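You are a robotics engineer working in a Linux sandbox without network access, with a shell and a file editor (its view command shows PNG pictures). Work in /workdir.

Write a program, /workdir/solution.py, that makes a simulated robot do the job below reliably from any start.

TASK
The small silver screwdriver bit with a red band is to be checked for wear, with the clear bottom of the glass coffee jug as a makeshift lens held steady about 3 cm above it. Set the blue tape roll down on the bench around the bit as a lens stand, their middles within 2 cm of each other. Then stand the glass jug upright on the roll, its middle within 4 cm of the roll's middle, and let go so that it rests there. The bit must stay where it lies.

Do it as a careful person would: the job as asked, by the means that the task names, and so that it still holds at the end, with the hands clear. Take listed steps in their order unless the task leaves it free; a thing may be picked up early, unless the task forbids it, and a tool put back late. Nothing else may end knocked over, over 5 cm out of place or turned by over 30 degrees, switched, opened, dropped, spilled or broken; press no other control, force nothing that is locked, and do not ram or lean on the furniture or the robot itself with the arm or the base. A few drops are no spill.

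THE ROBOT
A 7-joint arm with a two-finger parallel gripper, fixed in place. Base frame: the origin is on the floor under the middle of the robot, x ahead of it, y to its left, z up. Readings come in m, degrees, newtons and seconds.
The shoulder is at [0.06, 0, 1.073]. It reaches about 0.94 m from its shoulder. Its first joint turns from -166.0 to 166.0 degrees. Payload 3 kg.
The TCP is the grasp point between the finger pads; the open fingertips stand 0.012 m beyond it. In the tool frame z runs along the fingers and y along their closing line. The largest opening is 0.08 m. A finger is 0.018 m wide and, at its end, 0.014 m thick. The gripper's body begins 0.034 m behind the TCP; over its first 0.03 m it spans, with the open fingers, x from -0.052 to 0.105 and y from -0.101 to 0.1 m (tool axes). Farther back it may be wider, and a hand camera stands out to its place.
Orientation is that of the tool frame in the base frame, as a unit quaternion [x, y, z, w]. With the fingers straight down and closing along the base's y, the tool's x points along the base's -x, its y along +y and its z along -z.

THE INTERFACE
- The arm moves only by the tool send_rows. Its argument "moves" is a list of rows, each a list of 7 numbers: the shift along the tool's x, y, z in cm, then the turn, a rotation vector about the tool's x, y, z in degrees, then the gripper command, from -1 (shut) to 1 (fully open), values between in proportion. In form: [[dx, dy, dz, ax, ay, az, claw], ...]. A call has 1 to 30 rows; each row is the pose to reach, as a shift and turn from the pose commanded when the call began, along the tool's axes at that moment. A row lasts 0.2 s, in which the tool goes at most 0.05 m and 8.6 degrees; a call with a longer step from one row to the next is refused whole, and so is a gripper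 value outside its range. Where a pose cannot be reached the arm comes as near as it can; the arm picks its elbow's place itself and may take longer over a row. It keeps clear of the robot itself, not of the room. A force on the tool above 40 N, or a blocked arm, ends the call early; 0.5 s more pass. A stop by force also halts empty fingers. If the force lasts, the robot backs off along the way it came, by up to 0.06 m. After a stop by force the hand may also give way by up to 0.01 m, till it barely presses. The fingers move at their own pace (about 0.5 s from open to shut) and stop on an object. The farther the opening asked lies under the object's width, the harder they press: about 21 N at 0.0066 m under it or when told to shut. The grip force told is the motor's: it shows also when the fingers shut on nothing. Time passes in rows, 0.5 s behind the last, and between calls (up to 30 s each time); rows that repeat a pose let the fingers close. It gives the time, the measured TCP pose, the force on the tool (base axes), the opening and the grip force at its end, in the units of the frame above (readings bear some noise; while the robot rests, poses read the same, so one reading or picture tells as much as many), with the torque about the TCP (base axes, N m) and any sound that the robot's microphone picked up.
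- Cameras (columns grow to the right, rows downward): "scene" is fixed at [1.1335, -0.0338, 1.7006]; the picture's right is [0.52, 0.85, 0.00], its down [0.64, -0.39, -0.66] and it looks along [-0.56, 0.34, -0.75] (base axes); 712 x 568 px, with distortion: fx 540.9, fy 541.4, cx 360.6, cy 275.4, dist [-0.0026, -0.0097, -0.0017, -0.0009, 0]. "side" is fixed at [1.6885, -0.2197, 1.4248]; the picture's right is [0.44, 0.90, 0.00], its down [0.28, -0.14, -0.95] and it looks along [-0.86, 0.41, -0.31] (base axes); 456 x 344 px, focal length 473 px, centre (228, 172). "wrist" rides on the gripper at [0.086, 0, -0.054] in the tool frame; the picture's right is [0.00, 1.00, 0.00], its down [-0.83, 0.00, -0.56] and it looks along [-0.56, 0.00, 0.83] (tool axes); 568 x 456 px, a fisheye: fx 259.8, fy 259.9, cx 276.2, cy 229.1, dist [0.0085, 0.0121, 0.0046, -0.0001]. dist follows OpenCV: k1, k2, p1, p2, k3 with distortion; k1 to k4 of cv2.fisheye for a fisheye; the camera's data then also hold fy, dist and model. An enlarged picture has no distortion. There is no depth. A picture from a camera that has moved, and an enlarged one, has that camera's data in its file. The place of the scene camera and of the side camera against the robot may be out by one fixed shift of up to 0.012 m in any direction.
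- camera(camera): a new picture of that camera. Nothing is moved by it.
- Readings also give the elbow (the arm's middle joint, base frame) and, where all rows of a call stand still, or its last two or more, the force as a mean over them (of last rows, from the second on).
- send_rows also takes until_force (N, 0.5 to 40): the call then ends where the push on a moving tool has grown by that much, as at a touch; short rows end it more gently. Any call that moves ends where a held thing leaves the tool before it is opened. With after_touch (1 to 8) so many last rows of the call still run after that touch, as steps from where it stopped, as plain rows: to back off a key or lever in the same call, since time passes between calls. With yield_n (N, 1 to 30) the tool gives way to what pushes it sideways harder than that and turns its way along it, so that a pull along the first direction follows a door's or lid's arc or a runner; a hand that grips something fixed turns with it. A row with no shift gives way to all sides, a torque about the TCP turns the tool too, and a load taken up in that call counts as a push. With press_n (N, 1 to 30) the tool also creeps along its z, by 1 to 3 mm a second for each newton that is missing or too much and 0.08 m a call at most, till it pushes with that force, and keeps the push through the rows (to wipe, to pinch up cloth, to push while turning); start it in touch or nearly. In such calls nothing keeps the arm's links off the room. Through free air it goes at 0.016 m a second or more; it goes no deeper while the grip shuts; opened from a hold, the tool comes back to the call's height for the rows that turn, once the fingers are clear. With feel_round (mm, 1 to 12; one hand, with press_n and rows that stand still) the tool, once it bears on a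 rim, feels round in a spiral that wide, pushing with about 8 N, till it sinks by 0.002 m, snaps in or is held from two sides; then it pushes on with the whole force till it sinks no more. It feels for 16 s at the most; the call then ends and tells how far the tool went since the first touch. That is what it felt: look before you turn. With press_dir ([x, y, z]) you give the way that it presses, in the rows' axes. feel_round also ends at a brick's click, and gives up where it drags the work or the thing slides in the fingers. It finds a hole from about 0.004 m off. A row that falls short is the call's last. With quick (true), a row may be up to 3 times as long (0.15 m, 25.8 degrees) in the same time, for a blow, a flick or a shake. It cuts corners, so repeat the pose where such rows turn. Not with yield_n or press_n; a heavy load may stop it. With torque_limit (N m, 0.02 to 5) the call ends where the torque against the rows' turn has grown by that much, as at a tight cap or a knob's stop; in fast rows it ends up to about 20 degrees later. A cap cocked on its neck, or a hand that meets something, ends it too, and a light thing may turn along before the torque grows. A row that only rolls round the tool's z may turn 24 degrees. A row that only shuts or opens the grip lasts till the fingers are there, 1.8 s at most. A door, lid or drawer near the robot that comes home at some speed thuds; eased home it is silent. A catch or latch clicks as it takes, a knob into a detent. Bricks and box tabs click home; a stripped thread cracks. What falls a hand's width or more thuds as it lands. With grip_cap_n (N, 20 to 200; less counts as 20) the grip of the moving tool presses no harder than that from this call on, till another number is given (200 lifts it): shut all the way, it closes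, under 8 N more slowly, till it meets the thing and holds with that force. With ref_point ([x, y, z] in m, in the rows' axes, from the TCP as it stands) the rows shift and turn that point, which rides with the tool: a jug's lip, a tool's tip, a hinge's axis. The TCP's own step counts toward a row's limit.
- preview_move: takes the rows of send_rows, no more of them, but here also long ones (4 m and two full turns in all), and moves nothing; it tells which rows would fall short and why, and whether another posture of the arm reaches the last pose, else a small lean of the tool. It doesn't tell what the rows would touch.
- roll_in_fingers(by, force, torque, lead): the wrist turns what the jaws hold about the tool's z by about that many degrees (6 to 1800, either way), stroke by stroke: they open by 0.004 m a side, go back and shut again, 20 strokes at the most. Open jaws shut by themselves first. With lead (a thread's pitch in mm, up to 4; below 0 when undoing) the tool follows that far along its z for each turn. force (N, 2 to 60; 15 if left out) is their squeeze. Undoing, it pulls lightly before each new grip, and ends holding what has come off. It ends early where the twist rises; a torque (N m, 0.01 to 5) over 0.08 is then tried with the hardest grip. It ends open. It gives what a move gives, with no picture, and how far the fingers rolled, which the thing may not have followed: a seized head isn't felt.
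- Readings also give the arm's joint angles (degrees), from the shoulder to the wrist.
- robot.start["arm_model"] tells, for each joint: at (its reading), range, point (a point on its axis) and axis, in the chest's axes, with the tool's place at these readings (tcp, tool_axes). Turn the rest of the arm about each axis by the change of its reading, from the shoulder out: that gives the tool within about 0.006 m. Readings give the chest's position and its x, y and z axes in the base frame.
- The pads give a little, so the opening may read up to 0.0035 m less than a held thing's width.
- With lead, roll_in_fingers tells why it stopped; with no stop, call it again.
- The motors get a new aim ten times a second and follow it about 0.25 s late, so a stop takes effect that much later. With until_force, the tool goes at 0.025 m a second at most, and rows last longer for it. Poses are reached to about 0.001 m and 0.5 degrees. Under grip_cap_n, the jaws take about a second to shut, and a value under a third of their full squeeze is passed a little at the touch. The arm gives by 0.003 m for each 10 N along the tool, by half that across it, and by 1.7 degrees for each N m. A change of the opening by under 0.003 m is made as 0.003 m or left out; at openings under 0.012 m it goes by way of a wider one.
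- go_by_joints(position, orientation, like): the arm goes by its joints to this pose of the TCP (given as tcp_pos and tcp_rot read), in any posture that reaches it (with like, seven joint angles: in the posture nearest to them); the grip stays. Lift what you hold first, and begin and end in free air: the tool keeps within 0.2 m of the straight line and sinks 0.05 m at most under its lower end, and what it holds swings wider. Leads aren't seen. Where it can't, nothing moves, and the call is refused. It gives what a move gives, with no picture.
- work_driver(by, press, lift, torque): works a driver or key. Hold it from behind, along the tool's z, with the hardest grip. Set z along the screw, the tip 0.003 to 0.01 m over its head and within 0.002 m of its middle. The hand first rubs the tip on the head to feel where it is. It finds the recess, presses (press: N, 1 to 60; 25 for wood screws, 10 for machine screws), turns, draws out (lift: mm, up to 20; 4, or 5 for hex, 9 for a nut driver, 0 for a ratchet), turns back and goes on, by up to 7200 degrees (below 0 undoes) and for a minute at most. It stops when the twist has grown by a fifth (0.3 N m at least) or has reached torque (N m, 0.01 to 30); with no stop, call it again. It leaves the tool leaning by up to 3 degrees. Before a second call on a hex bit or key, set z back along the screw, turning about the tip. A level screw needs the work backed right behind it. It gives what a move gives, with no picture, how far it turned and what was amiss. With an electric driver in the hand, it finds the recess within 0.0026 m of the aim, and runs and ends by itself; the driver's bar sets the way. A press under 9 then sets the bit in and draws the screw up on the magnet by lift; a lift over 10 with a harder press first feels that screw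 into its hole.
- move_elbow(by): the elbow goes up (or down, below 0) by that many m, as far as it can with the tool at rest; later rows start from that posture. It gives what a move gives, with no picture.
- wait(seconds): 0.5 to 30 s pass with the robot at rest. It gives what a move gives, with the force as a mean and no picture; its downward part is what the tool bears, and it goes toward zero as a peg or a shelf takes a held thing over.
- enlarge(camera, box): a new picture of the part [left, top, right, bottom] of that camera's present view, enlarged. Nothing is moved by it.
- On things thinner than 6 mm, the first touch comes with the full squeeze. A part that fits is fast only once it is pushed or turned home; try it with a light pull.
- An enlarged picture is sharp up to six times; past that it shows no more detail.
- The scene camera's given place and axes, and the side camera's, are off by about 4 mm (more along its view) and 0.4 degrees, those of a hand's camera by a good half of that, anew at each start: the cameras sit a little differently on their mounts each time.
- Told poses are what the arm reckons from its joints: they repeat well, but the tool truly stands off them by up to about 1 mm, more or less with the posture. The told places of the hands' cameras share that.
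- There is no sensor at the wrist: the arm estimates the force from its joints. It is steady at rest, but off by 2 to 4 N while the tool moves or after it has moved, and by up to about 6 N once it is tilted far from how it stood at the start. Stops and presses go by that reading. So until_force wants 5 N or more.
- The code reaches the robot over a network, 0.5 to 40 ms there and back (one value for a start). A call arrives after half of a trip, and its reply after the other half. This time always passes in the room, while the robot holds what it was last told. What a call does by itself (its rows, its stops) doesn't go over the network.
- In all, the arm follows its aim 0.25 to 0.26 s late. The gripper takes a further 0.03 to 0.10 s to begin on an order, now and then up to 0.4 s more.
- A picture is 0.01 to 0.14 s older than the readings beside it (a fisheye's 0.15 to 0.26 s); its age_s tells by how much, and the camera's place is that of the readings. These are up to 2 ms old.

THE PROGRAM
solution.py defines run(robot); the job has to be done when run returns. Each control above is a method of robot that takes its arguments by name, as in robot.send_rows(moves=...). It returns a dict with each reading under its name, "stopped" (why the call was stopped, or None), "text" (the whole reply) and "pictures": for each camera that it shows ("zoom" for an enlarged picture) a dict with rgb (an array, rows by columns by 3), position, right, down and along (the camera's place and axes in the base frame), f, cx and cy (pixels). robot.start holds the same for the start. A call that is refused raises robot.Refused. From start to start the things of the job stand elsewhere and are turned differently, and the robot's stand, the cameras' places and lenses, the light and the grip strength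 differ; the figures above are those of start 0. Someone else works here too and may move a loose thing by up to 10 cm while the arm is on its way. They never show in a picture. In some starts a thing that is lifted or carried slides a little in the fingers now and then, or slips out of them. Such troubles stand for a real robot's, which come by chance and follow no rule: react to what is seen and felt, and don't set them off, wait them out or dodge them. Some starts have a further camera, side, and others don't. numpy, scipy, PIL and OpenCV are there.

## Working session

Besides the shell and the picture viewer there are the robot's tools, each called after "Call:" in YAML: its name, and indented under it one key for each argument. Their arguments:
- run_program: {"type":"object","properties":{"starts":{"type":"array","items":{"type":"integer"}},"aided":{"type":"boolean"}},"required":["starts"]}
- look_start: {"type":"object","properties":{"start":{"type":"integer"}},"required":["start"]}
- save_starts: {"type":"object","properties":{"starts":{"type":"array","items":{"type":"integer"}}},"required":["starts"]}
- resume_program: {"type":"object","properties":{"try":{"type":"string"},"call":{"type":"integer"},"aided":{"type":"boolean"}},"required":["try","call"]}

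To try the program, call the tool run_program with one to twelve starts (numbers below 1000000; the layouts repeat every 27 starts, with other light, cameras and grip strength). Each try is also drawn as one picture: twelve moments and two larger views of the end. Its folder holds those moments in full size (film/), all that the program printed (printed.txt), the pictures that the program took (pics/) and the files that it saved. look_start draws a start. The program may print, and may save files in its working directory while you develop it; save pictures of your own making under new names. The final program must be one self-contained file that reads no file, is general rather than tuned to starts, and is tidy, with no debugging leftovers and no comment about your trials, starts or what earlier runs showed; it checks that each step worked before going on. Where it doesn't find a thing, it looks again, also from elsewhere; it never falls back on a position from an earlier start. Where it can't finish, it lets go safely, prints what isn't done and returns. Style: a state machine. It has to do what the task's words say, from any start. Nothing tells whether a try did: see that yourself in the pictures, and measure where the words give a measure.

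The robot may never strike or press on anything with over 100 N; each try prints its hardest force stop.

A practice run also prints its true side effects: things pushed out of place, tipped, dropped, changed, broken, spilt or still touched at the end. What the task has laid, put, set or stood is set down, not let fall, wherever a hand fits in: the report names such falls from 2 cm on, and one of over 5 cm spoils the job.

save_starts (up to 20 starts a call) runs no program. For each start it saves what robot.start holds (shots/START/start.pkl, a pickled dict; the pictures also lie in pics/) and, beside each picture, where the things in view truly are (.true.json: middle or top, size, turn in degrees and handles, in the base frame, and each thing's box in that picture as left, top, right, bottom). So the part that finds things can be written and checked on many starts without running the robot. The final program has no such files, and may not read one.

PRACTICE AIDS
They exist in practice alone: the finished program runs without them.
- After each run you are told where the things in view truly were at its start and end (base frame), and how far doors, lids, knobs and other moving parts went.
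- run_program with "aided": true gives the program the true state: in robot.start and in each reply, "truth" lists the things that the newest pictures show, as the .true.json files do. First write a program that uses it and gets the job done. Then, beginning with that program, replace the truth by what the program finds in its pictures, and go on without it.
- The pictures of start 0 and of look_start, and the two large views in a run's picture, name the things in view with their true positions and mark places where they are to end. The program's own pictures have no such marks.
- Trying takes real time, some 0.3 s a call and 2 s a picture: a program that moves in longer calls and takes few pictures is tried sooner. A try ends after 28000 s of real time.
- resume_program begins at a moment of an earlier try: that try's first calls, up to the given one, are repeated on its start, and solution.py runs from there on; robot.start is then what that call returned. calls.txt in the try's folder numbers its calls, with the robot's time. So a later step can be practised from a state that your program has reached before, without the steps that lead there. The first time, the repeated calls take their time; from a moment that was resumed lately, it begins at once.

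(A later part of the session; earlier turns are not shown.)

View /workdir/tmp/m.png

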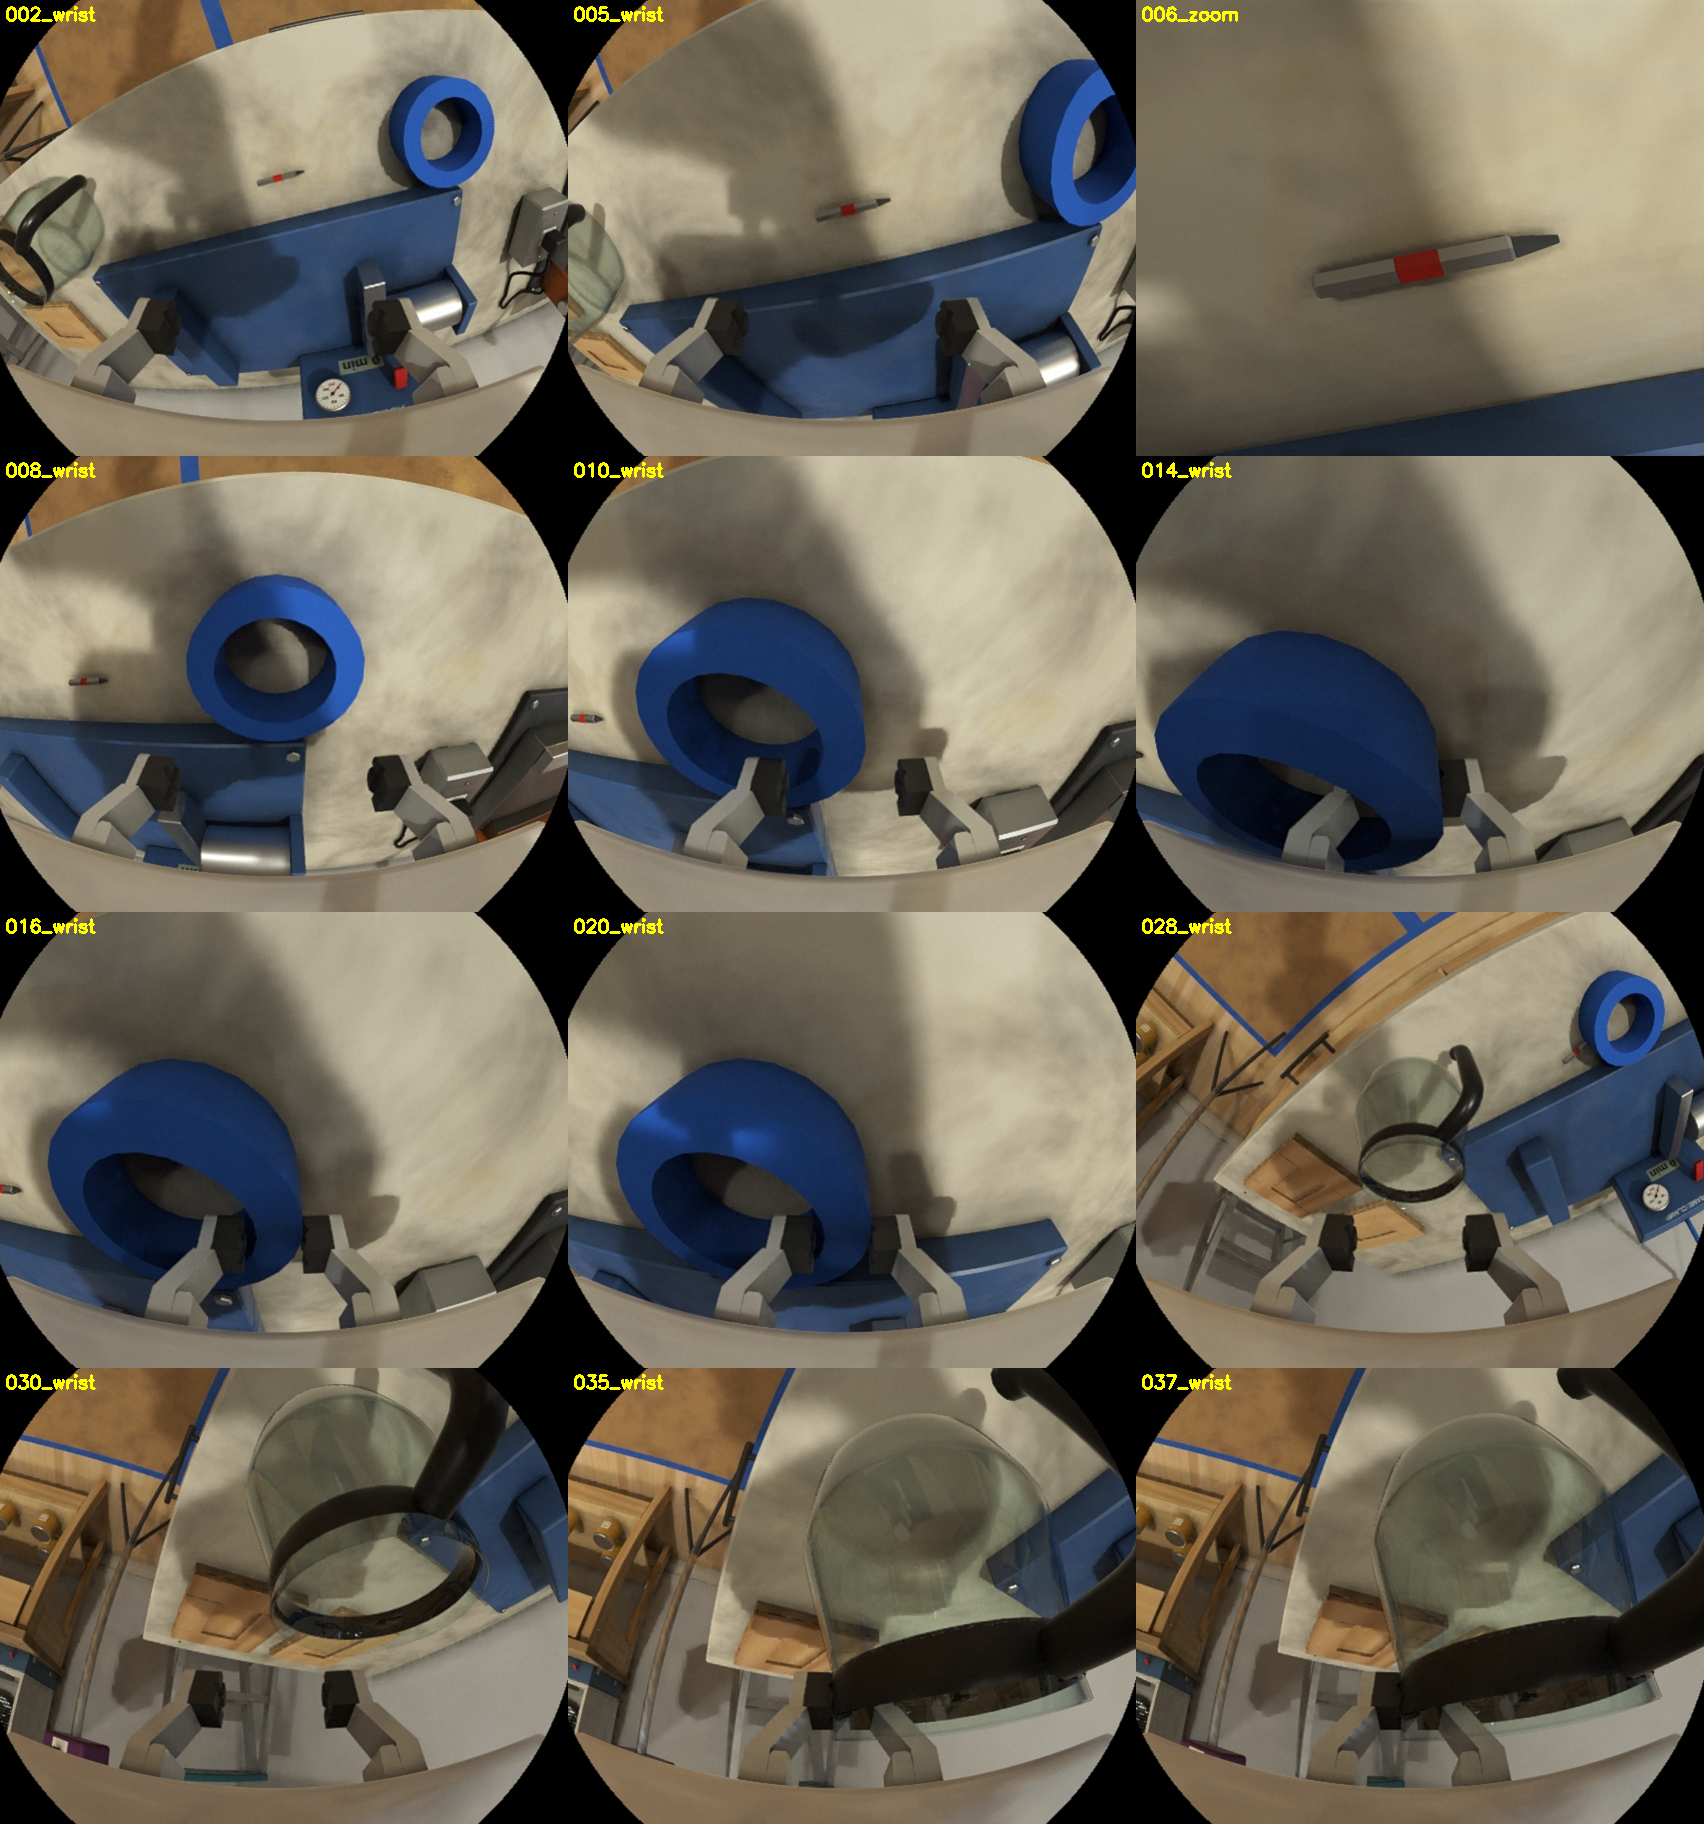

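```bash
cd /workdir; python3 -c "
import pickle
L=pickle.load(open('runs/003_start0/log.pkl','rb'))
for tag,r in L:
    t={x['name']:x for x in r.get('truth') or []}
    print(tag,r.get('clock'),r['stopped'],[(n[:8],t[n]['centre'],t[n]['tilt']) for n in t if n[:4] in('pain','coff')])
print(L[13][1].keys()); print(L[14][1].keys())
"; cat runs/003_start0/calls.txt | tail -25
```

```text
start 0.0 None [("painter'", [0.601, 0.499, 0.878], 0), ('coffee j', [0.893, 0.161, 0.926], 0)]
move 4.2 None [("painter'", [0.601, 0.499, 0.878], 0), ('coffee j', [0.893, 0.161, 0.926], 0)]
bit high None None [("painter'", [0.601, 0.499, 0.878], 0), ('coffee j', [0.893, 0.161, 0.926], 0)]
move 5.5 None [("painter'", [0.601, 0.499, 0.878], 0), ('coffee j', [0.893, 0.161, 0.926], 0)]
bit low None None [("painter'", [0.601, 0.499, 0.878], 0), ('coffee j', [0.893, 0.161, 0.926], 0)]
zoom None None [("painter'", [0.601, 0.499, 0.878], 0), ('coffee j', [0.893, 0.161, 0.926], 0)]
move 7.6 None [("painter'", [0.601, 0.499, 0.878], 0), ('coffee j', [0.893, 0.161, 0.926], 0)]
roll None None [("painter'", [0.601, 0.499, 0.878], 0), ('coffee j', [0.893, 0.161, 0.926], 0)]
move 8.9 None [("painter'", [0.601, 0.499, 0.878], 0), ('coffee j', [0.893, 0.161, 0.926], 0)]
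roll pre None None [("painter'", [0.601, 0.499, 0.878], 0), ('coffee j', [0.893, 0.161, 0.926], 0)]
move 11.0 None [("painter'", [0.601, 0.499, 0.878], 0), ('coffee j', [0.893, 0.161, 0.926], 0)]
grip 12.3 None [("painter'", [0.598, 0.501, 0.878], 0), ('coffee j', [0.893, 0.161, 0.926], 0)]
roll gripped None None [("painter'", [0.598, 0.501, 0.878], 0), ('coffee j', [0.893, 0.161, 0.926], 0)]
move 13.4 None [("painter'", [0.597, 0.499, 0.878], 0), ('coffee j', [0.893, 0.161, 0.926], 0)]
roll lifted None None [("painter'", [0.597, 0.499, 0.878], 0), ('coffee j', [0.893, 0.161, 0.926], 0)]
wait 14.5 None [("painter'", [0.598, 0.499, 0.878], 0), ('coffee j', [0.893, 0.161, 0.926], 0)]
move 17.0 None [("painter'", [0.732, 0.377, 0.878], 0), ('coffee j', [0.893, 0.161, 0.926], 0)]
roll over None None [("painter'", [0.732, 0.377, 0.878], 0), ('coffee j', [0.893, 0.161, 0.926], 0)]
move 18.1 stopped in row 3: the force on the tool changed by as much as was asked; the commanded pose now lies on the row's line, as far along as the tool got [("painter'", [0.732, 0.377, 0.878], 0), ('coffee j', [0.893, 0.161, 0.926], 0)]
grip 19.4 None [("painter'", [0.732, 0.377, 0.878], 0), ('coffee j', [0.893, 0.161, 0.926], 0)]
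move 20.6 None [("painter'", [0.732, 0.377, 0.878], 0), ('coffee j', [0.893, 0.161, 0.926], 0)]
roll set None None [("painter'", [0.732, 0.377, 0.878], 0), ('coffee j', [0.893, 0.161, 0.926], 0)]
move 22.3 None [("painter'", [0.732, 0.377, 0.878], 0), ('coffee j', [0.893, 0.161, 0.926], 0)]
move 24.9 None [("painter'", [0.732, 0.377, 0.878], 0), ('coffee j', [0.893, 0.161, 0.926], 0)]
jug high None None [("painter'", [0.732, 0.377, 0.878], 0), ('coffee j', [0.893, 0.161, 0.926], 0)]
move 26.6 None [("painter'", [0.732, 0.377, 0.878], 0), ('coffee j', [0.893, 0.161, 0.926], 0)]
jug pre None None [("painter'", [0.732, 0.377, 0.878], 0), ('coffee j', [0.893, 0.161, 0.926], 0)]
move 29.2 None [("painter'", [0.732, 0.377, 0.878], 0), ('coffee j', [0.893, 0.161, 0.926], 0)]
wait 30.2 None [("painter'", [0.732, 0.377, 0.878], 0), ('coffee j', [0.893, 0.161, 0.926], 0)]
grip 31.5 None [("painter'", [0.732, 0.377, 0.878], 0), ('coffee j', [0.897, 0.16, 0.926], 0)]
jug gripped None None [("painter'", [0.732, 0.377, 0.878], 0), ('coffee j', [0.897, 0.16, 0.926], 0)]
move 32.8 None [("painter'", [0.732, 0.377, 0.878], 0), ('coffee j', [0.898, 0.159, 0.945], 1)]
jug lifted None None [("painter'", [0.732, 0.377, 0.878], 0), ('coffee j', [0.898, 0.159, 0.945], 1)]
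look None None [("painter'", [0.732, 0.377, 0.878], 0), ('coffee j', [0.898, 0.159, 0.945], 1)]
wait 33.9 None [("painter'", [0.732, 0.377, 0.878], 0), ('coffee j', [0.898, 0.159, 0.944], 1)]
move 35.0 stopped in row 4: the held thing left the tool; the commanded pose is now the measured one [("painter'", [0.732, 0.377, 0.878], 0), ('coffee j', [0.901, 0.147, 0.926], 0)]
move 38.6 None [("painter'", [0.732, 0.377, 0.878], 0), ('coffee j', [0.901, 0.147, 0.926], 0)]
jug over None None [("painter'", [0.732, 0.377, 0.878], 0), ('coffee j', [0.901, 0.147, 0.926], 0)]
look None None [("painter'", [0.732, 0.377, 0.878], 0), ('coffee j', [0.901, 0.147, 0.926], 0)]
move 40.3 None [("painter'", [0.732, 0.377, 0.878], 0), ('coffee j', [0.901, 0.147, 0.926], 0)]
jug down None None [("painter'", [0.732, 0.377, 0.878], 0), ('coffee j', [0.901, 0.147, 0.926], 0)]
grip 41.7 None [("painter'", [0.732, 0.377, 0.878], 0), ('coffee j', [0.901, 0.147, 0.926], 0)]
move 43.0 None [("painter'", [0.732, 0.377, 0.878], 0), ('coffee j', [0.901, 0.147, 0.926], 0)]
jug set None None [("painter'", [0.732, 0.377, 0.878], 0), ('coffee j', [0.901, 0.147, 0.926], 0)]
dict_keys(['stopped', 'text', 'clock', 'tcp_pos', 'tcp_rot', 'wrist_force', 'ft_torque', 'width', 'finger_force', 'joint angles', 'elbow', "joints allow a turn about the tool's z of", 'chest position', 'chest axes', 'truth', 'pictures'])
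dict_keys(['stopped', 'text', 'taken', 'truth', 'pictures'])
19 19.4 s send_rows
20 20.6 s send_rows
21 20.6 s camera
22 22.3 s send_rows
23 24.9 s send_rows
24 24.9 s camera
25 26.6 s send_rows
26 26.6 s camera
27 29.2 s send_rows
28 30.2 s wait
29 31.5 s send_rows
30 31.5 s camera
31 32.8 s send_rows
32 32.9 s camera
33 32.9 s camera
34 33.9 s wait
35 35.0 s send_rows
36 38.6 s send_rows
37 38.6 s camera
38 38.6 s camera
39 40.3 s send_rows
40 40.4 s camera
41 41.7 s send_rows
42 43.0 s send_rows
43 43.0 s camera
```

Call:
run_program:
  starts: [1,2,3]
  aided: true

```text
start 1: the program ran to its end; ended at 42 s after 43 calls; force stops 0; side effects: none; picture: runs/004_start1/film.png
truly, at the start (base frame, m): painter's tape roll middle [0.522, 0.472, 0.878], turned 55.0 degrees; gluing bench top top [0.679, 0.297, 0.86], turned -45.0 degrees; coffee jug middle [0.856, 0.09, 0.926], turned -135.0 degrees; driver bit middle [0.68, 0.272, 0.863], turned 135.0 degrees
truly, at the end (base frame, m): painter's tape roll middle [0.672, 0.27, 0.878], turned 55.0 degrees; gluing bench top top [0.679, 0.297, 0.86], turned -45.0 degrees; coffee jug middle [0.81, 0.155, 0.926], turned -143.0 degrees; driver bit middle [0.68, 0.272, 0.863], turned 135.0 degrees; frame clamp ram middle [0.794, 0.543, 0.911], slid to -0.0 (shut 0.0, open 0.035); frame clamp air valve middle [0.832, 0.619, 0.976], turned to -25.0 degrees (shut -25.0, open 25.0); gluing bench middle drawer middle [0.66, 0.448, 0.718], slid to 0.0 (shut 0.0, open 0.36)
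truly, parts that move: frame clamp ram slides from 0 (shut) to 35 (open) mm: -0 at the start, -0 to -0 on the way, -0 at the end; gluing bench middle drawer slides from 0 (shut) to 360 (open) mm: 0 at the start, 0 to 0 on the way, 0 at the end; frame clamp air valve turns from -25 (shut) to 25 (open) degrees: -25 at the start, -25 to -25 on the way, -25 at the end; gluing bench left drawer slides from 0 (shut) to 360 (open) mm: 0 at the start, 0 to 0 on the way, 0 at the end; edge bander lever turns from 0 (shut) to 60 (open) degrees: 0 at the start, 0 to 0 on the way, 0 at the end; gluing bench right drawer slides from 0 (shut) to 360 (open) mm: 0 at the start, 0 to 0 on the way, 0 at the end
.976], None, None)]
-- look ['scene'] taken
   truth [("painter'", [0.672, 0.27, 0.878], 55.0, 0), ('coffee j', [0.81, 0.155, 0.926], -143.0, 0), ('driver b', [0.68, 0.272, 0.863], 135.0, 0), ('frame cl', [0.794, 0.543, 0.911], None, None), ('gluing b', [0.66, 0.448, 0.718], None, None), ('frame cl', [0.832, 0.619, 0.976], None, None)]
-- move [] clock: 39.0 | tcp_pos: [0.6368, 0.2964, 1.0103] | tcp_rot: [-0.443, 0.895, 0.025, 0.045] | wrist_force: [-0.6, -0.3, 0.0] | ft_torque: [-0.15, 0.15, -0.13] | width: 0.0 | finger_force: 33.3 | joint angles: [17.3, 18.1, 10.1, 105.2, -0.3, 51.8, -25.6] | elbow: [0.223, 0.066, 1.3479] | joints allow a turn about the tool's z of: [150.0, -190.0] | chest position: [-0.0001, 0.0, 1.073] | chest axes: [[1.0, 0.0, 0.0], [0.0, 1.0, 0.0], [0.0, 0.0, 1.0]]
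   err mm [-0.2  0.1  0.3] deg 0.39 stretch 0.558
-- jug down ['wrist'] taken
   truth [("painter'", [0.672, 0.27, 0.878], 55.0, 0), ('coffee j', [0.81, 0.155, 0.926], -143.0, 0), ('driver b', [0.68, 0.272, 0.863], 135.0, 0), ('frame cl', [0.794, 0.543, 0.911], None, None), ('gluing b', [0.66, 0.448, 0.718], None, None), ('frame cl', [0.832, 0.619, 0.976], None, None)]
-- grip [] clock: 40.4 | tcp_pos: [0.6368, 0.2964, 1.0103] | tcp_rot: [-0.443, 0.895, 0.025, 0.045] | wrist_force: [-0.6, -0.5, 0.1] | mean force: [-0.58, -0.37, 0.02] | ft_torque: [-0.14, 0.14, -0.11] | width: 0.04 | finger_force: 0.0 | joint angles: [17.3, 18.1, 10.1, 105.2, -0.3, 51.8, -25.6] | elbow: [0.223, 0.066, 1.3479] | joints allow a turn about the tool's z of: [150.0, -190.0] | chest position: [-0.0001, 0.0, 1.073] | chest axes: [[1.0, 0.0, 0.0], [0.0, 1.0, 0.0], [0.0, 0.0, 1.0]]
-- move [] clock: 41.7 | tcp_pos: [0.6369, 0.2961, 1.1096] | tcp_rot: [-0.439, 0.897, 0.025, 0.047] | wrist_force: [-0.2, -0.9, -1.6] | ft_torque: [-0.15, 0.05, -0.24] | width: 0.04 | finger_force: 0.0 | joint angles: [17.0, 13.4, 10.5, 96.9, 0.4, 64.5, -25.2] | elbow: [0.2011, 0.0588, 1.3621] | joints allow a turn about the tool's z of: [140.0, -190.0] | chest position: [-0.0001, 0.0, 1.073] | chest axes: [[1.0, 0.0, 0.0], [0.0, 1.0, 0.0], [0.0, 0.0, 1.0]]
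   err mm [-0.1 -0.2 -0.4] deg 0.35 stretch 0.590
-- jug set ['wrist'] taken
   truth [("painter'", [0.672, 0.27, 0.878], 55.0, 0), ('coffee j', [0.81, 0.155, 0.926], -143.0, 0), ('driver b', [0.68, 0.272, 0.863], 135.0, 0), ('frame cl', [0.794, 0.543, 0.911], None, None), ('frame cl', [0.832, 0.619, 0.976], None, None), ('gluing b', [0.66, 0.448, 0.718], None, None)]

start 2: the program ran to its end; ended at 43 s after 43 calls; force stops 0; side effects: none; picture: runs/004_start2/film.png
truly, at the start (base frame, m): painter's tape roll middle [0.448, 0.506, 0.878], turned 128.0 degrees; gluing bench top top [0.608, 0.368, 0.86], turned -45.0 degrees; coffee jug middle [0.788, 0.158, 0.926], turned -135.0 degrees; driver bit middle [0.674, 0.287, 0.863], turned 135.0 degrees
truly, at the end (base frame, m): painter's tape roll middle [0.666, 0.284, 0.878], turned 127.0 degrees; gluing bench top top [0.608, 0.368, 0.86], turned -45.0 degrees; coffee jug middle [0.845, 0.137, 0.926], turned -133.0 degrees; driver bit middle [0.674, 0.287, 0.863], turned 135.0 degrees; frame clamp ram middle [0.723, 0.613, 0.911], slid to -0.0 (shut 0.0, open 0.035); frame clamp air valve middle [0.761, 0.69, 0.976], turned to -25.0 degrees (shut -25.0, open 25.0); gluing bench middle drawer middle [0.59, 0.519, 0.718], slid to 0.0 (shut 0.0, open 0.36)
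truly, parts that move: frame clamp ram slides from 0 (shut) to 35 (open) mm: -0 at the start, -0 to -0 on the way, -0 at the end; gluing bench middle drawer slides from 0 (shut) to 360 (open) mm: 0 at the start, 0 to 0 on the way, 0 at the end; frame clamp air valve turns from -25 (shut) to 25 (open) degrees: -25 at the start, -25 to -25 on the way, -25 at the end; gluing bench right drawer slides from 0 (shut) to 360 (open) mm: 0 at the start, 0 to 0 on the way, 0 at the end; gluing bench left drawer slides from 0 (shut) to 360 (open) mm: 0 at the start, 0 to 0 on the way, 0 at the end
None, None)]
-- look ['scene'] taken
   truth [("painter'", [0.666, 0.284, 0.878], 127.0, 0), ('coffee j', [0.845, 0.137, 0.926], -133.0, 0), ('driver b', [0.674, 0.287, 0.863], 135.0, 0), ('frame cl', [0.723, 0.613, 0.911], None, None), ('gluing b', [0.59, 0.519, 0.718], None, None), ('frame cl', [0.761, 0.69, 0.976], None, None)]
-- move [] clock: 40.5 | tcp_pos: [0.6585, 0.3284, 1.0109] | tcp_rot: [-0.113, 0.994, 0.001, -0.002] | wrist_force: [0.8, -0.2, 1.0] | ft_torque: [0.07, 0.0, -0.22] | width: 0.0 | finger_force: 16.3 | joint angles: [24.8, 26.7, 4.7, 90.2, -2.2, 63.3, 17.0] | elbow: [0.2529, 0.097, 1.318] | joints allow a turn about the tool's z of: [110.0, -240.0] | chest position: [0.0001, -0.0002, 1.0732] | chest axes: [[1.0, 0.0, 0.0], [0.0, 1.0, 0.0], [0.0, 0.0, 1.0]]
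   err mm [ 0.4 -0.4  0.9] deg 0.32 stretch 0.612
-- jug down ['wrist'] taken
   truth [("painter'", [0.666, 0.284, 0.878], 127.0, 0), ('coffee j', [0.845, 0.137, 0.926], -133.0, 0), ('driver b', [0.674, 0.287, 0.863], 135.0, 0), ('frame cl', [0.723, 0.613, 0.911], None, None), ('gluing b', [0.59, 0.519, 0.718], None, None), ('frame cl', [0.761, 0.69, 0.976], None, None)]
-- grip [] clock: 41.9 | tcp_pos: [0.6584, 0.3285, 1.011] | tcp_rot: [-0.117, 0.993, 0.001, -0.002] | wrist_force: [0.6, 0.3, 0.8] | mean force: [0.52, 0.05, 1.15] | ft_torque: [0.04, -0.02, -0.16] | width: 0.04 | finger_force: 0.0 | joint angles: [24.8, 26.7, 4.8, 90.2, -2.2, 63.3, 16.7] | elbow: [0.2529, 0.097, 1.318] | joints allow a turn about the tool's z of: [110.0, -240.0] | chest position: [0.0001, -0.0002, 1.0732] | chest axes: [[1.0, 0.0, 0.0], [0.0, 1.0, 0.0], [0.0, 0.0, 1.0]]
-- move [] clock: 43.3 | tcp_pos: [0.6577, 0.3286, 1.1101] | tcp_rot: [-0.112, 0.994, 0.001, -0.001] | wrist_force: [-0.4, -0.4, -0.1] | ft_torque: [0.07, -0.14, -0.02] | width: 0.04 | finger_force: 0.1 | joint angles: [24.8, 23.6, 5.1, 80.5, -1.9, 76.0, 17.0] | elbow: [0.24, 0.0912, 1.3299] | joints allow a turn about the tool's z of: [110.0, -230.0] | chest position: [0.0001, -0.0002, 1.0732] | chest axes: [[1.0, 0.0, 0.0], [0.0, 1.0, 0.0], [0.0, 0.0, 1.0]]
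   err mm [-0.4 -0.2  0.1] deg 0.34 stretch 0.643
-- jug set ['wrist'] taken
   truth [("painter'", [0.666, 0.284, 0.878], 127.0, 0), ('coffee j', [0.845, 0.137, 0.926], -133.0, 0), ('driver b', [0.674, 0.287, 0.863], 135.0, 0), ('frame cl', [0.723, 0.613, 0.911], None, None), ('frame cl', [0.761, 0.69, 0.976], None, None), ('gluing b', [0.59, 0.519, 0.718], None, None)]

start 3: the program ran to its end; ended at 43 s after 43 calls; force stops 0; side effects: none; picture: runs/004_start3/film.png
truly, at the start (base frame, m): painter's tape roll middle [0.468, 0.471, 0.878], turned 102.0 degrees; gluing bench top top [0.679, 0.297, 0.86], turned -45.0 degrees; coffee jug middle [0.767, 0.223, 0.926], turned -89.0 degrees; driver bit middle [0.635, 0.398, 0.863], turned 135.0 degrees
truly, at the end (base frame, m): painter's tape roll middle [0.628, 0.395, 0.878], turned 102.0 degrees; gluing bench top top [0.679, 0.297, 0.86], turned -45.0 degrees; coffee jug middle [0.631, 0.373, 0.962], turned -87.0 degrees; driver bit middle [0.635, 0.398, 0.863], turned 135.0 degrees; frame clamp ram middle [0.794, 0.543, 0.911], slid to -0.0 (shut 0.0, open 0.035); frame clamp air valve middle [0.832, 0.619, 0.976], turned to -25.0 degrees (shut -25.0, open 25.0); edge bander plug middle [0.554, 0.737, 0.922], turned -45.0 degrees; gluing bench middle drawer middle [0.66, 0.448, 0.718], slid to 0.0 (shut 0.0, open 0.36)
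truly, parts that move: frame clamp ram slides from 0 (shut) to 35 (open) mm: -0 at the start, -0 to -0 on the way, -0 at the end; frame clamp air valve turns from -25 (shut) to 25 (open) degrees: -25 at the start, -25 to -25 on the way, -25 at the end; gluing bench middle drawer slides from 0 (shut) to 360 (open) mm: 0 at the start, 0 to 0 on the way, 0 at the end; gluing bench left drawer slides from 0 (shut) to 360 (open) mm: 0 at the start, 0 to 0 on the way, 0 at the end
 ('gluing b', [0.66, 0.448, 0.718], None, None), ('edge ban', [0.554, 0.737, 0.922], -45.0, 0)]
-- move [] clock: 39.4 | tcp_pos: [0.5935, 0.4246, 1.0159] | tcp_rot: [-0.416, 0.91, 0.001, -0.002] | wrist_force: [-1.2, 1.2, -3.2] | ft_torque: [0.17, 0.05, 0.03] | width: 0.0056 | finger_force: 29.2 | joint angles: [23.3, 27.4, 18.4, 90.1, -9.0, 64.2, -5.3] | elbow: [0.2471, 0.1091, 1.3179] | joints allow a turn about the tool's z of: [130.0, -220.0] | chest position: [-0.0, -0.0, 1.073] | chest axes: [[1.0, 0.0, 0.0], [0.0, 1.0, 0.0], [0.0, 0.0, 1.0]] | stopped in row 6: the force on the tool changed by as much as was asked; the commanded pose now lies on the row's line, as far along as the tool got
   err mm [-0.2  0.2  5.9] deg 0.26 stretch 0.611
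-- jug down ['wrist'] taken
   truth [("painter'", [0.628, 0.395, 0.878], 102.0, 0), ('coffee j', [0.631, 0.373, 0.962], -87.0, 0), ('driver b', [0.635, 0.398, 0.863], 135.0, 0), ('frame cl', [0.794, 0.543, 0.911], None, None), ('gluing b', [0.66, 0.448, 0.718], None, None), ('frame cl', [0.832, 0.619, 0.976], None, None), ('edge ban', [0.554, 0.737, 0.922], -45.0, 0)]
-- grip [] clock: 41.2 | tcp_pos: [0.5942, 0.4239, 1.0159] | tcp_rot: [-0.416, 0.91, 0.001, -0.002] | wrist_force: [-1.3, 1.7, -1.3] | mean force: [-1.25, 1.57, -1.71] | ft_torque: [-0.07, -0.17, 0.09] | width: 0.0395 | finger_force: 0.1 | joint angles: [23.3, 27.4, 18.4, 90.0, -9.1, 64.2, -5.3] | elbow: [0.247, 0.1091, 1.317] | joints allow a turn about the tool's z of: [130.0, -220.0] | chest position: [-0.0, -0.0, 1.073] | chest axes: [[1.0, 0.0, 0.0], [0.0, 1.0, 0.0], [0.0, 0.0, 1.0]]
-- move [] clock: 42.5 | tcp_pos: [0.5926, 0.4242, 1.1101] | tcp_rot: [-0.416, 0.91, 0.002, 0.004] | wrist_force: [-1.0, -0.1, -1.0] | ft_torque: [-0.09, -0.17, 0.0] | width: 0.0395 | finger_force: 0.1 | joint angles: [23.5, 23.9, 19.1, 81.5, -7.8, 75.4, -6.2] | elbow: [0.232, 0.104, 1.33] | joints allow a turn about the tool's z of: [130.0, -210.0] | chest position: [-0.0, -0.0, 1.073] | chest axes: [[1.0, 0.0, 0.0], [0.0, 1.0, 0.0], [0.0, 0.0, 1.0]]
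   err mm [-1.1 -0.2  0.1] deg 0.51 stretch 0.642
-- jug set ['wrist'] taken
   truth [("painter'", [0.628, 0.395, 0.878], 102.0, 0), ('coffee j', [0.631, 0.373, 0.962], -87.0, 0), ('driver b', [0.635, 0.398, 0.863], 135.0, 0), ('frame cl', [0.794, 0.543, 0.911], None, None), ('frame cl', [0.832, 0.619, 0.976], None, None), ('edge ban', [0.554, 0.737, 0.922], -45.0, 0), ('gluing b', [0.66, 0.448, 0.718], None, None)]
```

```bash
cd /workdir; cat > tmp/showlog.py <<'E'
import pickle,sys,numpy as np
for d in sys.argv[1:]:
    L=pickle.load(open(d+'/log.pkl','rb')); print(d)
    for tag,r in L:
        if 'clock' not in r: continue
        t={x['name']:x for x in r.get('truth') or []}
        print('%-6s'%tag,r.get('clock'),r['tcp_pos'],'w',r['width'],'F',r['finger_force'],r['wrist_force'],(r['stopped'] or '')[:45],[(n[:3],t[n]['centre'],t[n]['yaw'],t[n]['tilt']) for n in t if n[:4] in('pain','coff')],[k for k in r if 'sound' in k or 'hear' in k])
E
python3 tmp/showlog.py runs/004_start1 runs/004_start2 runs/004_start3; grep -h -i -E "sound|thud|hear" runs/00*/printed.txt | cut -c1-900
```

```text
runs/004_start1
start  0.0 [0.4115, 0.1948, 1.1954] w 0.08 F 0.2 [0.0, 0.0, 0.0]  [('pai', [0.522, 0.472, 0.878], 55.0, 0), ('cof', [0.856, 0.09, 0.926], -135.0, 0)] []
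move   2.5 [0.6621, 0.2636, 1.0597] w 0.08 F 0.1 [0.9, -0.1, 0.3]  [('pai', [0.522, 0.472, 0.878], 55.0, 0), ('cof', [0.856, 0.09, 0.926], -135.0, 0)] []
move   3.9 [0.6799, 0.2726, 0.9601] w 0.08 F 0.0 [-0.4, 0.0, -0.6]  [('pai', [0.522, 0.472, 0.878], 55.0, 0), ('cof', [0.856, 0.09, 0.926], -135.0, 0)] []
move   6.3 [0.5229, 0.4722, 0.9792] w 0.08 F 0.1 [1.3, -0.8, 0.9]  [('pai', [0.522, 0.472, 0.878], 55.0, 0), ('cof', [0.856, 0.09, 0.926], -135.0, 0)] []
move   7.4 [0.4878, 0.5054, 0.9201] w 0.0439 F 0.0 [1.9, -0.4, -0.3]  [('pai', [0.522, 0.472, 0.878], 55.0, 0), ('cof', [0.856, 0.09, 0.926], -135.0, 0)] []
move   9.6 [0.4886, 0.5047, 0.8817] w 0.0439 F 0.2 [-0.2, 0.5, 0.8]  [('pai', [0.522, 0.472, 0.878], 55.0, 0), ('cof', [0.856, 0.09, 0.926], -135.0, 0)] []
grip   10.9 [0.4885, 0.5047, 0.8815] w 0.0216 F 43.2 [-1.1, -0.4, 1.2]  [('pai', [0.52, 0.474, 0.878], 55.0, 0), ('cof', [0.856, 0.09, 0.926], -135.0, 0)] []
move   11.8 [0.4879, 0.5041, 0.9006] w 0.0216 F 43.3 [0.2, 0.8, -1.1]  [('pai', [0.519, 0.474, 0.897], 55.0, 0), ('cof', [0.856, 0.09, 0.926], -135.0, 0)] []
wait   12.9 [0.488, 0.5042, 0.9007] w 0.0216 F 43.0 [0.1, 0.7, -0.9]  [('pai', [0.519, 0.474, 0.897], 55.0, 0), ('cof', [0.856, 0.09, 0.926], -135.0, 0)] []
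move   16.0 [0.6408, 0.3005, 0.9009] w 0.0216 F 43.6 [-0.4, 1.2, -1.7]  [('pai', [0.672, 0.27, 0.898], 54.0, 0), ('cof', [0.856, 0.09, 0.926], -135.0, 0)] []
move   17.9 [0.6409, 0.3001, 0.8816] w 0.0216 F 42.7 [-0.2, -1.2, 0.0] stopped in row 6: the force on the tool chang [('pai', [0.672, 0.27, 0.878], 55.0, 0), ('cof', [0.856, 0.09, 0.926], -135.0, 0)] []
grip   19.2 [0.6415, 0.2993, 0.8815] w 0.0437 F 0.0 [-0.7, -0.8, 0.8]  [('pai', [0.672, 0.27, 0.878], 55.0, 0), ('cof', [0.856, 0.09, 0.926], -135.0, 0)] []
move   20.5 [0.6414, 0.2999, 0.9799] w 0.0437 F 0.0 [0.7, 0.4, -0.4]  [('pai', [0.672, 0.27, 0.878], 55.0, 0), ('cof', [0.856, 0.09, 0.926], -135.0, 0)] []
move   22.1 [0.6413, 0.3001, 1.1094] w 0.0437 F 0.2 [-0.8, -1.0, -1.3]  [('pai', [0.672, 0.27, 0.878], 55.0, 0), ('cof', [0.856, 0.09, 0.926], -135.0, 0)] []
move   24.4 [0.7721, 0.0932, 1.1017] w 0.0437 F 0.1 [-1.1, 0.2, 1.2]  [('pai', [0.672, 0.27, 0.878], 55.0, 0), ('cof', [0.856, 0.09, 0.926], -135.0, 0)] []
move   26.6 [0.8331, 0.1344, 1.0292] w 0.0396 F 0.1 [-0.8, 0.0, 1.1]  [('pai', [0.672, 0.27, 0.878], 55.0, 0), ('cof', [0.822, 0.143, 0.926], -139.0, 0)] []
move   28.6 [0.8344, 0.1348, 1.0054] w 0.0396 F 0.0 [0.4, 0.0, 2.4] stopped in row 4: the force on the tool chang [('pai', [0.672, 0.27, 0.878], 55.0, 0), ('cof', [0.822, 0.143, 0.926], -139.0, 0)] []
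wait   29.6 [0.8344, 0.1348, 1.0054] w 0.0394 F 0.0 [0.5, 0.5, 2.6]  [('pai', [0.672, 0.27, 0.878], 55.0, 0), ('cof', [0.822, 0.143, 0.926], -139.0, 0)] []
grip   30.9 [0.8344, 0.134, 1.0051] w 0.0 F 33.6 [1.4, -2.3, 2.0]  [('pai', [0.672, 0.27, 0.878], 55.0, 0), ('cof', [0.81, 0.154, 0.926], -143.0, 0)] []
move   31.9 [0.8342, 0.1344, 1.0047] w 0.0 F 33.0 [-0.3, -4.3, 7.9]  [('pai', [0.672, 0.27, 0.878], 55.0, 0), ('cof', [0.81, 0.154, 0.926], -143.0, 0)] []
wait   33.0 [0.8343, 0.1344, 1.0047] w 0.0 F 32.9 [-0.2, -4.1, 7.9]  [('pai', [0.672, 0.27, 0.878], 55.0, 0), ('cof', [0.81, 0.154, 0.926], -143.0, 0)] []
move   34.1 [0.8331, 0.136, 1.025] w 0.0 F 33.1 [0.8, 1.8, -1.7]  [('pai', [0.672, 0.27, 0.878], 55.0, 0), ('cof', [0.81, 0.155, 0.926], -143.0, 0)] []
move   37.2 [0.6366, 0.2962, 1.03] w 0.0 F 33.5 [1.0, -1.3, -0.8]  [('pai', [0.672, 0.27, 0.878], 55.0, 0), ('cof', [0.81, 0.155, 0.926], -143.0, 0)] []
move   39.0 [0.6368, 0.2964, 1.0103] w 0.0 F 33.3 [-0.6, -0.3, 0.0]  [('pai', [0.672, 0.27, 0.878], 55.0, 0), ('cof', [0.81, 0.155, 0.926], -143.0, 0)] []
grip   40.4 [0.6368, 0.2964, 1.0103] w 0.04 F 0.0 [-0.6, -0.5, 0.1]  [('pai', [0.672, 0.27, 0.878], 55.0, 0), ('cof', [0.81, 0.155, 0.926], -143.0, 0)] []
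move   41.7 [0.6369, 0.2961, 1.1096] w 0.04 F 0.0 [-0.2, -0.9, -1.6]  [('pai', [0.672, 0.27, 0.878], 55.0, 0), ('cof', [0.81, 0.155, 0.926], -143.0, 0)] []
runs/004_start2
start  0.0 [0.4024, 0.1565, 1.1654] w 0.08 F 0.0 [0.0, 0.0, 0.0]  [('pai', [0.448, 0.506, 0.878], 128.0, 0), ('cof', [0.788, 0.158, 0.926], -135.0, 0)] []
move   2.8 [0.6563, 0.2786, 1.0596] w 0.08 F 0.1 [-0.3, -0.7, 2.7]  [('pai', [0.448, 0.506, 0.878], 128.0, 0), ('cof', [0.788, 0.158, 0.926], -135.0, 0)] []
move   4.1 [0.6737, 0.2867, 0.9604] w 0.08 F 0.1 [0.0, 0.4, 2.5]  [('pai', [0.448, 0.506, 0.878], 128.0, 0), ('cof', [0.788, 0.158, 0.926], -135.0, 0)] []
move   7.0 [0.4481, 0.5057, 0.9802] w 0.08 F 0.0 [0.1, -0.5, 0.1]  [('pai', [0.448, 0.506, 0.878], 128.0, 0), ('cof', [0.788, 0.158, 0.926], -135.0, 0)] []
move   8.1 [0.4108, 0.5354, 0.9201] w 0.044 F 0.1 [0.7, -0.7, 0.9]  [('pai', [0.448, 0.506, 0.878], 128.0, 0), ('cof', [0.788, 0.158, 0.926], -135.0, 0)] []
move   10.2 [0.4102, 0.5345, 0.8807] w 0.044 F 0.0 [0.0, -1.7, 1.9]  [('pai', [0.448, 0.506, 0.878], 128.0, 0), ('cof', [0.788, 0.158, 0.926], -135.0, 0)] []
grip   11.6 [0.4103, 0.5345, 0.8808] w 0.0211 F 21.3 [0.2, -1.2, 1.9]  [('pai', [0.444, 0.507, 0.878], 127.0, 0), ('cof', [0.788, 0.158, 0.926], -135.0, 0)] []
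move   12.8 [0.4111, 0.5346, 0.901] w 0.0211 F 21.1 [-0.2, 0.2, -1.8]  [('pai', [0.445, 0.507, 0.898], 127.0, 0), ('cof', [0.788, 0.158, 0.926], -135.0, 0)] []
wait   13.8 [0.4111, 0.5344, 0.9008] w 0.021 F 21.6 [-0.4, 0.2, -1.8]  [('pai', [0.445, 0.507, 0.898], 127.0, 0), ('cof', [0.788, 0.158, 0.926], -135.0, 0)] []
move   17.5 [0.6326, 0.3112, 0.9016] w 0.021 F 21.6 [-0.4, 0.5, -0.3]  [('pai', [0.666, 0.284, 0.898], 127.0, 0), ('cof', [0.788, 0.158, 0.926], -135.0, 0)] []
move   19.8 [0.6324, 0.3114, 0.881] w 0.021 F 21.5 [0.8, -0.1, 1.6] stopped in row 7: the force on the tool chang [('pai', [0.666, 0.284, 0.878], 127.0, 0), ('cof', [0.788, 0.158, 0.926], -135.0, 0)] []
grip   21.1 [0.6324, 0.3114, 0.881] w 0.044 F 0.0 [0.7, -0.6, 1.7]  [('pai', [0.666, 0.284, 0.878], 127.0, 0), ('cof', [0.788, 0.158, 0.926], -135.0, 0)] []
move   22.4 [0.6315, 0.3104, 0.98] w 0.044 F 0.2 [-0.1, -1.0, -0.2]  [('pai', [0.666, 0.284, 0.878], 127.0, 0), ('cof', [0.788, 0.158, 0.926], -135.0, 0)] []
move   24.0 [0.6313, 0.3099, 1.1096] w 0.044 F 0.1 [1.0, -0.9, -0.3]  [('pai', [0.666, 0.284, 0.878], 127.0, 0), ('cof', [0.788, 0.158, 0.926], -135.0, 0)] []
move   25.9 [0.7066, 0.1512, 1.1002] w 0.044 F 0.0 [0.4, 0.9, 1.2]  [('pai', [0.666, 0.284, 0.878], 127.0, 0), ('cof', [0.788, 0.158, 0.926], -135.0, 0)] []
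move   27.6 [0.793, 0.2205, 1.03] w 0.04 F 0.0 [0.6, 0.0, 0.4]  [('pai', [0.666, 0.284, 0.878], 127.0, 0), ('cof', [0.845, 0.137, 0.926], -133.0, 0)] []
move   30.2 [0.7927, 0.221, 0.9794] w 0.04 F 0.0 [-0.3, -1.3, 2.3]  [('pai', [0.666, 0.284, 0.878], 127.0, 0), ('cof', [0.845, 0.137, 0.926], -133.0, 0)] []
wait   31.2 [0.7927, 0.2211, 0.9796] w 0.04 F 0.1 [-0.4, -1.4, 2.3]  [('pai', [0.666, 0.284, 0.878], 127.0, 0), ('cof', [0.845, 0.137, 0.926], -133.0, 0)] []
grip   32.5 [0.7927, 0.221, 0.9797] w 0.0 F 16.6 [-0.3, -1.4, 2.3]  [('pai', [0.666, 0.284, 0.878], 127.0, 0), ('cof', [0.845, 0.137, 0.926], -133.0, 0)] []
move   34.1 [0.7936, 0.2203, 1.0001] w 0.0 F 16.4 [0.4, -1.1, -0.6]  [('pai', [0.666, 0.284, 0.878], 127.0, 0), ('cof', [0.845, 0.137, 0.926], -133.0, 0)] []
wait   35.2 [0.7934, 0.2203, 0.9997] w 0.0 F 16.6 [0.4, -1.2, -0.3]  [('pai', [0.666, 0.284, 0.878], 127.0, 0), ('cof', [0.845, 0.137, 0.926], -133.0, 0)] []
move   36.6 [0.7928, 0.2207, 1.0307] w 0.0 F 16.6 [-0.4, -0.2, -0.9]  [('pai', [0.666, 0.284, 0.878], 127.0, 0), ('cof', [0.845, 0.137, 0.926], -133.0, 0)] []
move   38.9 [0.6578, 0.3287, 1.0285] w 0.0 F 16.2 [0.0, -0.6, 1.0]  [('pai', [0.666, 0.284, 0.878], 127.0, 0), ('cof', [0.845, 0.137, 0.926], -133.0, 0)] []
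move   40.5 [0.6585, 0.3284, 1.0109] w 0.0 F 16.3 [0.8, -0.2, 1.0]  [('pai', [0.666, 0.284, 0.878], 127.0, 0), ('cof', [0.845, 0.137, 0.926], -133.0, 0)] []
grip   41.9 [0.6584, 0.3285, 1.011] w 0.04 F 0.0 [0.6, 0.3, 0.8]  [('pai', [0.666, 0.284, 0.878], 127.0, 0), ('cof', [0.845, 0.137, 0.926], -133.0, 0)] []
move   43.3 [0.6577, 0.3286, 1.1101] w 0.04 F 0.1 [-0.4, -0.4, -0.1]  [('pai', [0.666, 0.284, 0.878], 127.0, 0), ('cof', [0.845, 0.137, 0.926], -133.0, 0)] []
runs/004_start3
start  0.0 [0.5532, 0.0121, 1.1422] w 0.0801 F 0.0 [0.0, 0.0, 0.0]  [('pai', [0.468, 0.471, 0.878], 102.0, 0), ('cof', [0.767, 0.223, 0.926], -89.0, 0)] []
move   3.2 [0.6189, 0.3865, 1.0595] w 0.0801 F 0.1 [-2.2, 1.3, -0.7]  [('pai', [0.468, 0.471, 0.878], 102.0, 0), ('cof', [0.767, 0.223, 0.926], -89.0, 0)] []
move   4.5 [0.6347, 0.3988, 0.9606] w 0.0801 F 0.0 [-0.4, 0.5, 0.4]  [('pai', [0.468, 0.471, 0.878], 102.0, 0), ('cof', [0.767, 0.223, 0.926], -89.0, 0)] []
move   6.8 [0.4685, 0.4708, 0.9794] w 0.0801 F 0.0 [-0.9, 1.6, -0.8]  [('pai', [0.468, 0.471, 0.878], 102.0, 0), ('cof', [0.767, 0.223, 0.926], -89.0, 0)] []
move   7.9 [0.432, 0.5014, 0.9201] w 0.044 F 0.1 [0.1, 0.9, -0.5]  [('pai', [0.468, 0.471, 0.878], 102.0, 0), ('cof', [0.767, 0.223, 0.926], -89.0, 0)] []
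move   10.0 [0.4322, 0.5017, 0.8813] w 0.044 F 0.0 [-0.3, 1.9, 0.1]  [('pai', [0.468, 0.471, 0.878], 102.0, 0), ('cof', [0.767, 0.223, 0.926], -89.0, 0)] []
grip   11.4 [0.4324, 0.5017, 0.8815] w 0.0221 F 28.9 [-0.9, 1.9, 2.0]  [('pai', [0.466, 0.473, 0.878], 102.0, 0), ('cof', [0.767, 0.223, 0.926], -89.0, 0)] []
move   12.3 [0.4323, 0.5016, 0.8997] w 0.0221 F 29.1 [-2.1, 1.1, -2.4]  [('pai', [0.466, 0.473, 0.896], 102.0, 0), ('cof', [0.767, 0.223, 0.926], -89.0, 0)] []
wait   13.4 [0.4321, 0.5019, 0.9005] w 0.0221 F 28.9 [-0.4, 0.6, -3.4]  [('pai', [0.466, 0.473, 0.897], 102.0, 0), ('cof', [0.767, 0.223, 0.926], -89.0, 0)] []
move   15.9 [0.595, 0.4241, 0.9001] w 0.0221 F 28.7 [-1.7, 0.5, -1.4]  [('pai', [0.629, 0.396, 0.897], 102.0, 0), ('cof', [0.767, 0.223, 0.926], -89.0, 0)] []
move   17.9 [0.5948, 0.4242, 0.8814] w 0.0221 F 28.7 [-0.8, 1.0, 0.2] stopped in row 6: the force on the tool chang [('pai', [0.629, 0.395, 0.878], 102.0, 0), ('cof', [0.767, 0.223, 0.926], -89.0, 0)] []
grip   19.3 [0.5948, 0.4242, 0.8815] w 0.044 F 0.1 [-0.3, 1.3, -0.1]  [('pai', [0.628, 0.395, 0.878], 102.0, 0), ('cof', [0.767, 0.223, 0.926], -89.0, 0)] []
move   20.6 [0.5947, 0.4238, 0.9794] w 0.044 F 0.1 [-0.6, 1.9, -0.7]  [('pai', [0.628, 0.395, 0.878], 102.0, 0), ('cof', [0.767, 0.223, 0.926], -89.0, 0)] []
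move   22.1 [0.5951, 0.4238, 1.1098] w 0.044 F 0.0 [-1.9, 2.4, -0.8]  [('pai', [0.628, 0.395, 0.878], 102.0, 0), ('cof', [0.767, 0.223, 0.926], -89.0, 0)] []
move   24.3 [0.6713, 0.2132, 1.1012] w 0.044 F 0.1 [0.4, 0.3, -0.5]  [('pai', [0.628, 0.395, 0.878], 102.0, 0), ('cof', [0.767, 0.223, 0.926], -89.0, 0)] []
move   26.1 [0.7307, 0.2765, 1.0297] w 0.04 F 0.0 [-1.1, 0.4, -0.6]  [('pai', [0.628, 0.395, 0.878], 102.0, 0), ('cof', [0.767, 0.223, 0.926], -89.0, 0)] []
move   28.6 [0.7303, 0.2764, 0.979] w 0.04 F 0.1 [-2.1, -0.1, 0.6]  [('pai', [0.628, 0.395, 0.878], 102.0, 0), ('cof', [0.767, 0.223, 0.926], -89.0, 0)] []
wait   29.6 [0.7304, 0.2765, 0.9796] w 0.04 F 0.1 [-1.8, -0.2, 0.2]  [('pai', [0.628, 0.395, 0.878], 102.0, 0), ('cof', [0.767, 0.223, 0.926], -89.0, 0)] []
grip   30.9 [0.7302, 0.2765, 0.9796] w 0.0056 F 28.9 [-2.4, 1.8, 0.1]  [('pai', [0.628, 0.395, 0.878], 102.0, 0), ('cof', [0.767, 0.225, 0.926], -88.0, 0)] []
move   32.5 [0.7302, 0.2772, 1.0005] w 0.0056 F 28.7 [0.2, 0.6, -6.0]  [('pai', [0.628, 0.395, 0.878], 102.0, 0), ('cof', [0.767, 0.226, 0.947], -87.0, 1)] []
wait   33.6 [0.7302, 0.2773, 1.0003] w 0.0056 F 29.1 [-0.4, 0.4, -4.9]  [('pai', [0.628, 0.395, 0.878], 102.0, 0), ('cof', [0.768, 0.226, 0.947], -87.0, 1)] []
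move   34.7 [0.7298, 0.2773, 1.0295] w 0.0056 F 29.4 [-2.5, 0.0, -4.2]  [('pai', [0.628, 0.395, 0.878], 102.0, 0), ('cof', [0.767, 0.226, 0.976], -87.0, 0)] []
move   37.5 [0.5942, 0.4243, 1.0301] w 0.0056 F 29.1 [-2.1, 0.4, -4.3]  [('pai', [0.628, 0.395, 0.878], 102.0, 0), ('cof', [0.631, 0.374, 0.976], -87.0, 1)] []
move   39.4 [0.5935, 0.4246, 1.0159] w 0.0056 F 29.2 [-1.2, 1.2, -3.2] stopped in row 6: the force on the tool chang [('pai', [0.628, 0.395, 0.878], 102.0, 0), ('cof', [0.631, 0.373, 0.962], -87.0, 0)] []
grip   41.2 [0.5942, 0.4239, 1.0159] w 0.0395 F 0.1 [-1.3, 1.7, -1.3]  [('pai', [0.628, 0.395, 0.878], 102.0, 0), ('cof', [0.631, 0.373, 0.962], -87.0, 0)] []
move   42.5 [0.5926, 0.4242, 1.1101] w 0.0395 F 0.1 [-1.0, -0.1, -1.0]  [('pai', [0.628, 0.395, 0.878], 102.0, 0), ('cof', [0.631, 0.373, 0.962], -87.0, 0)] []
```

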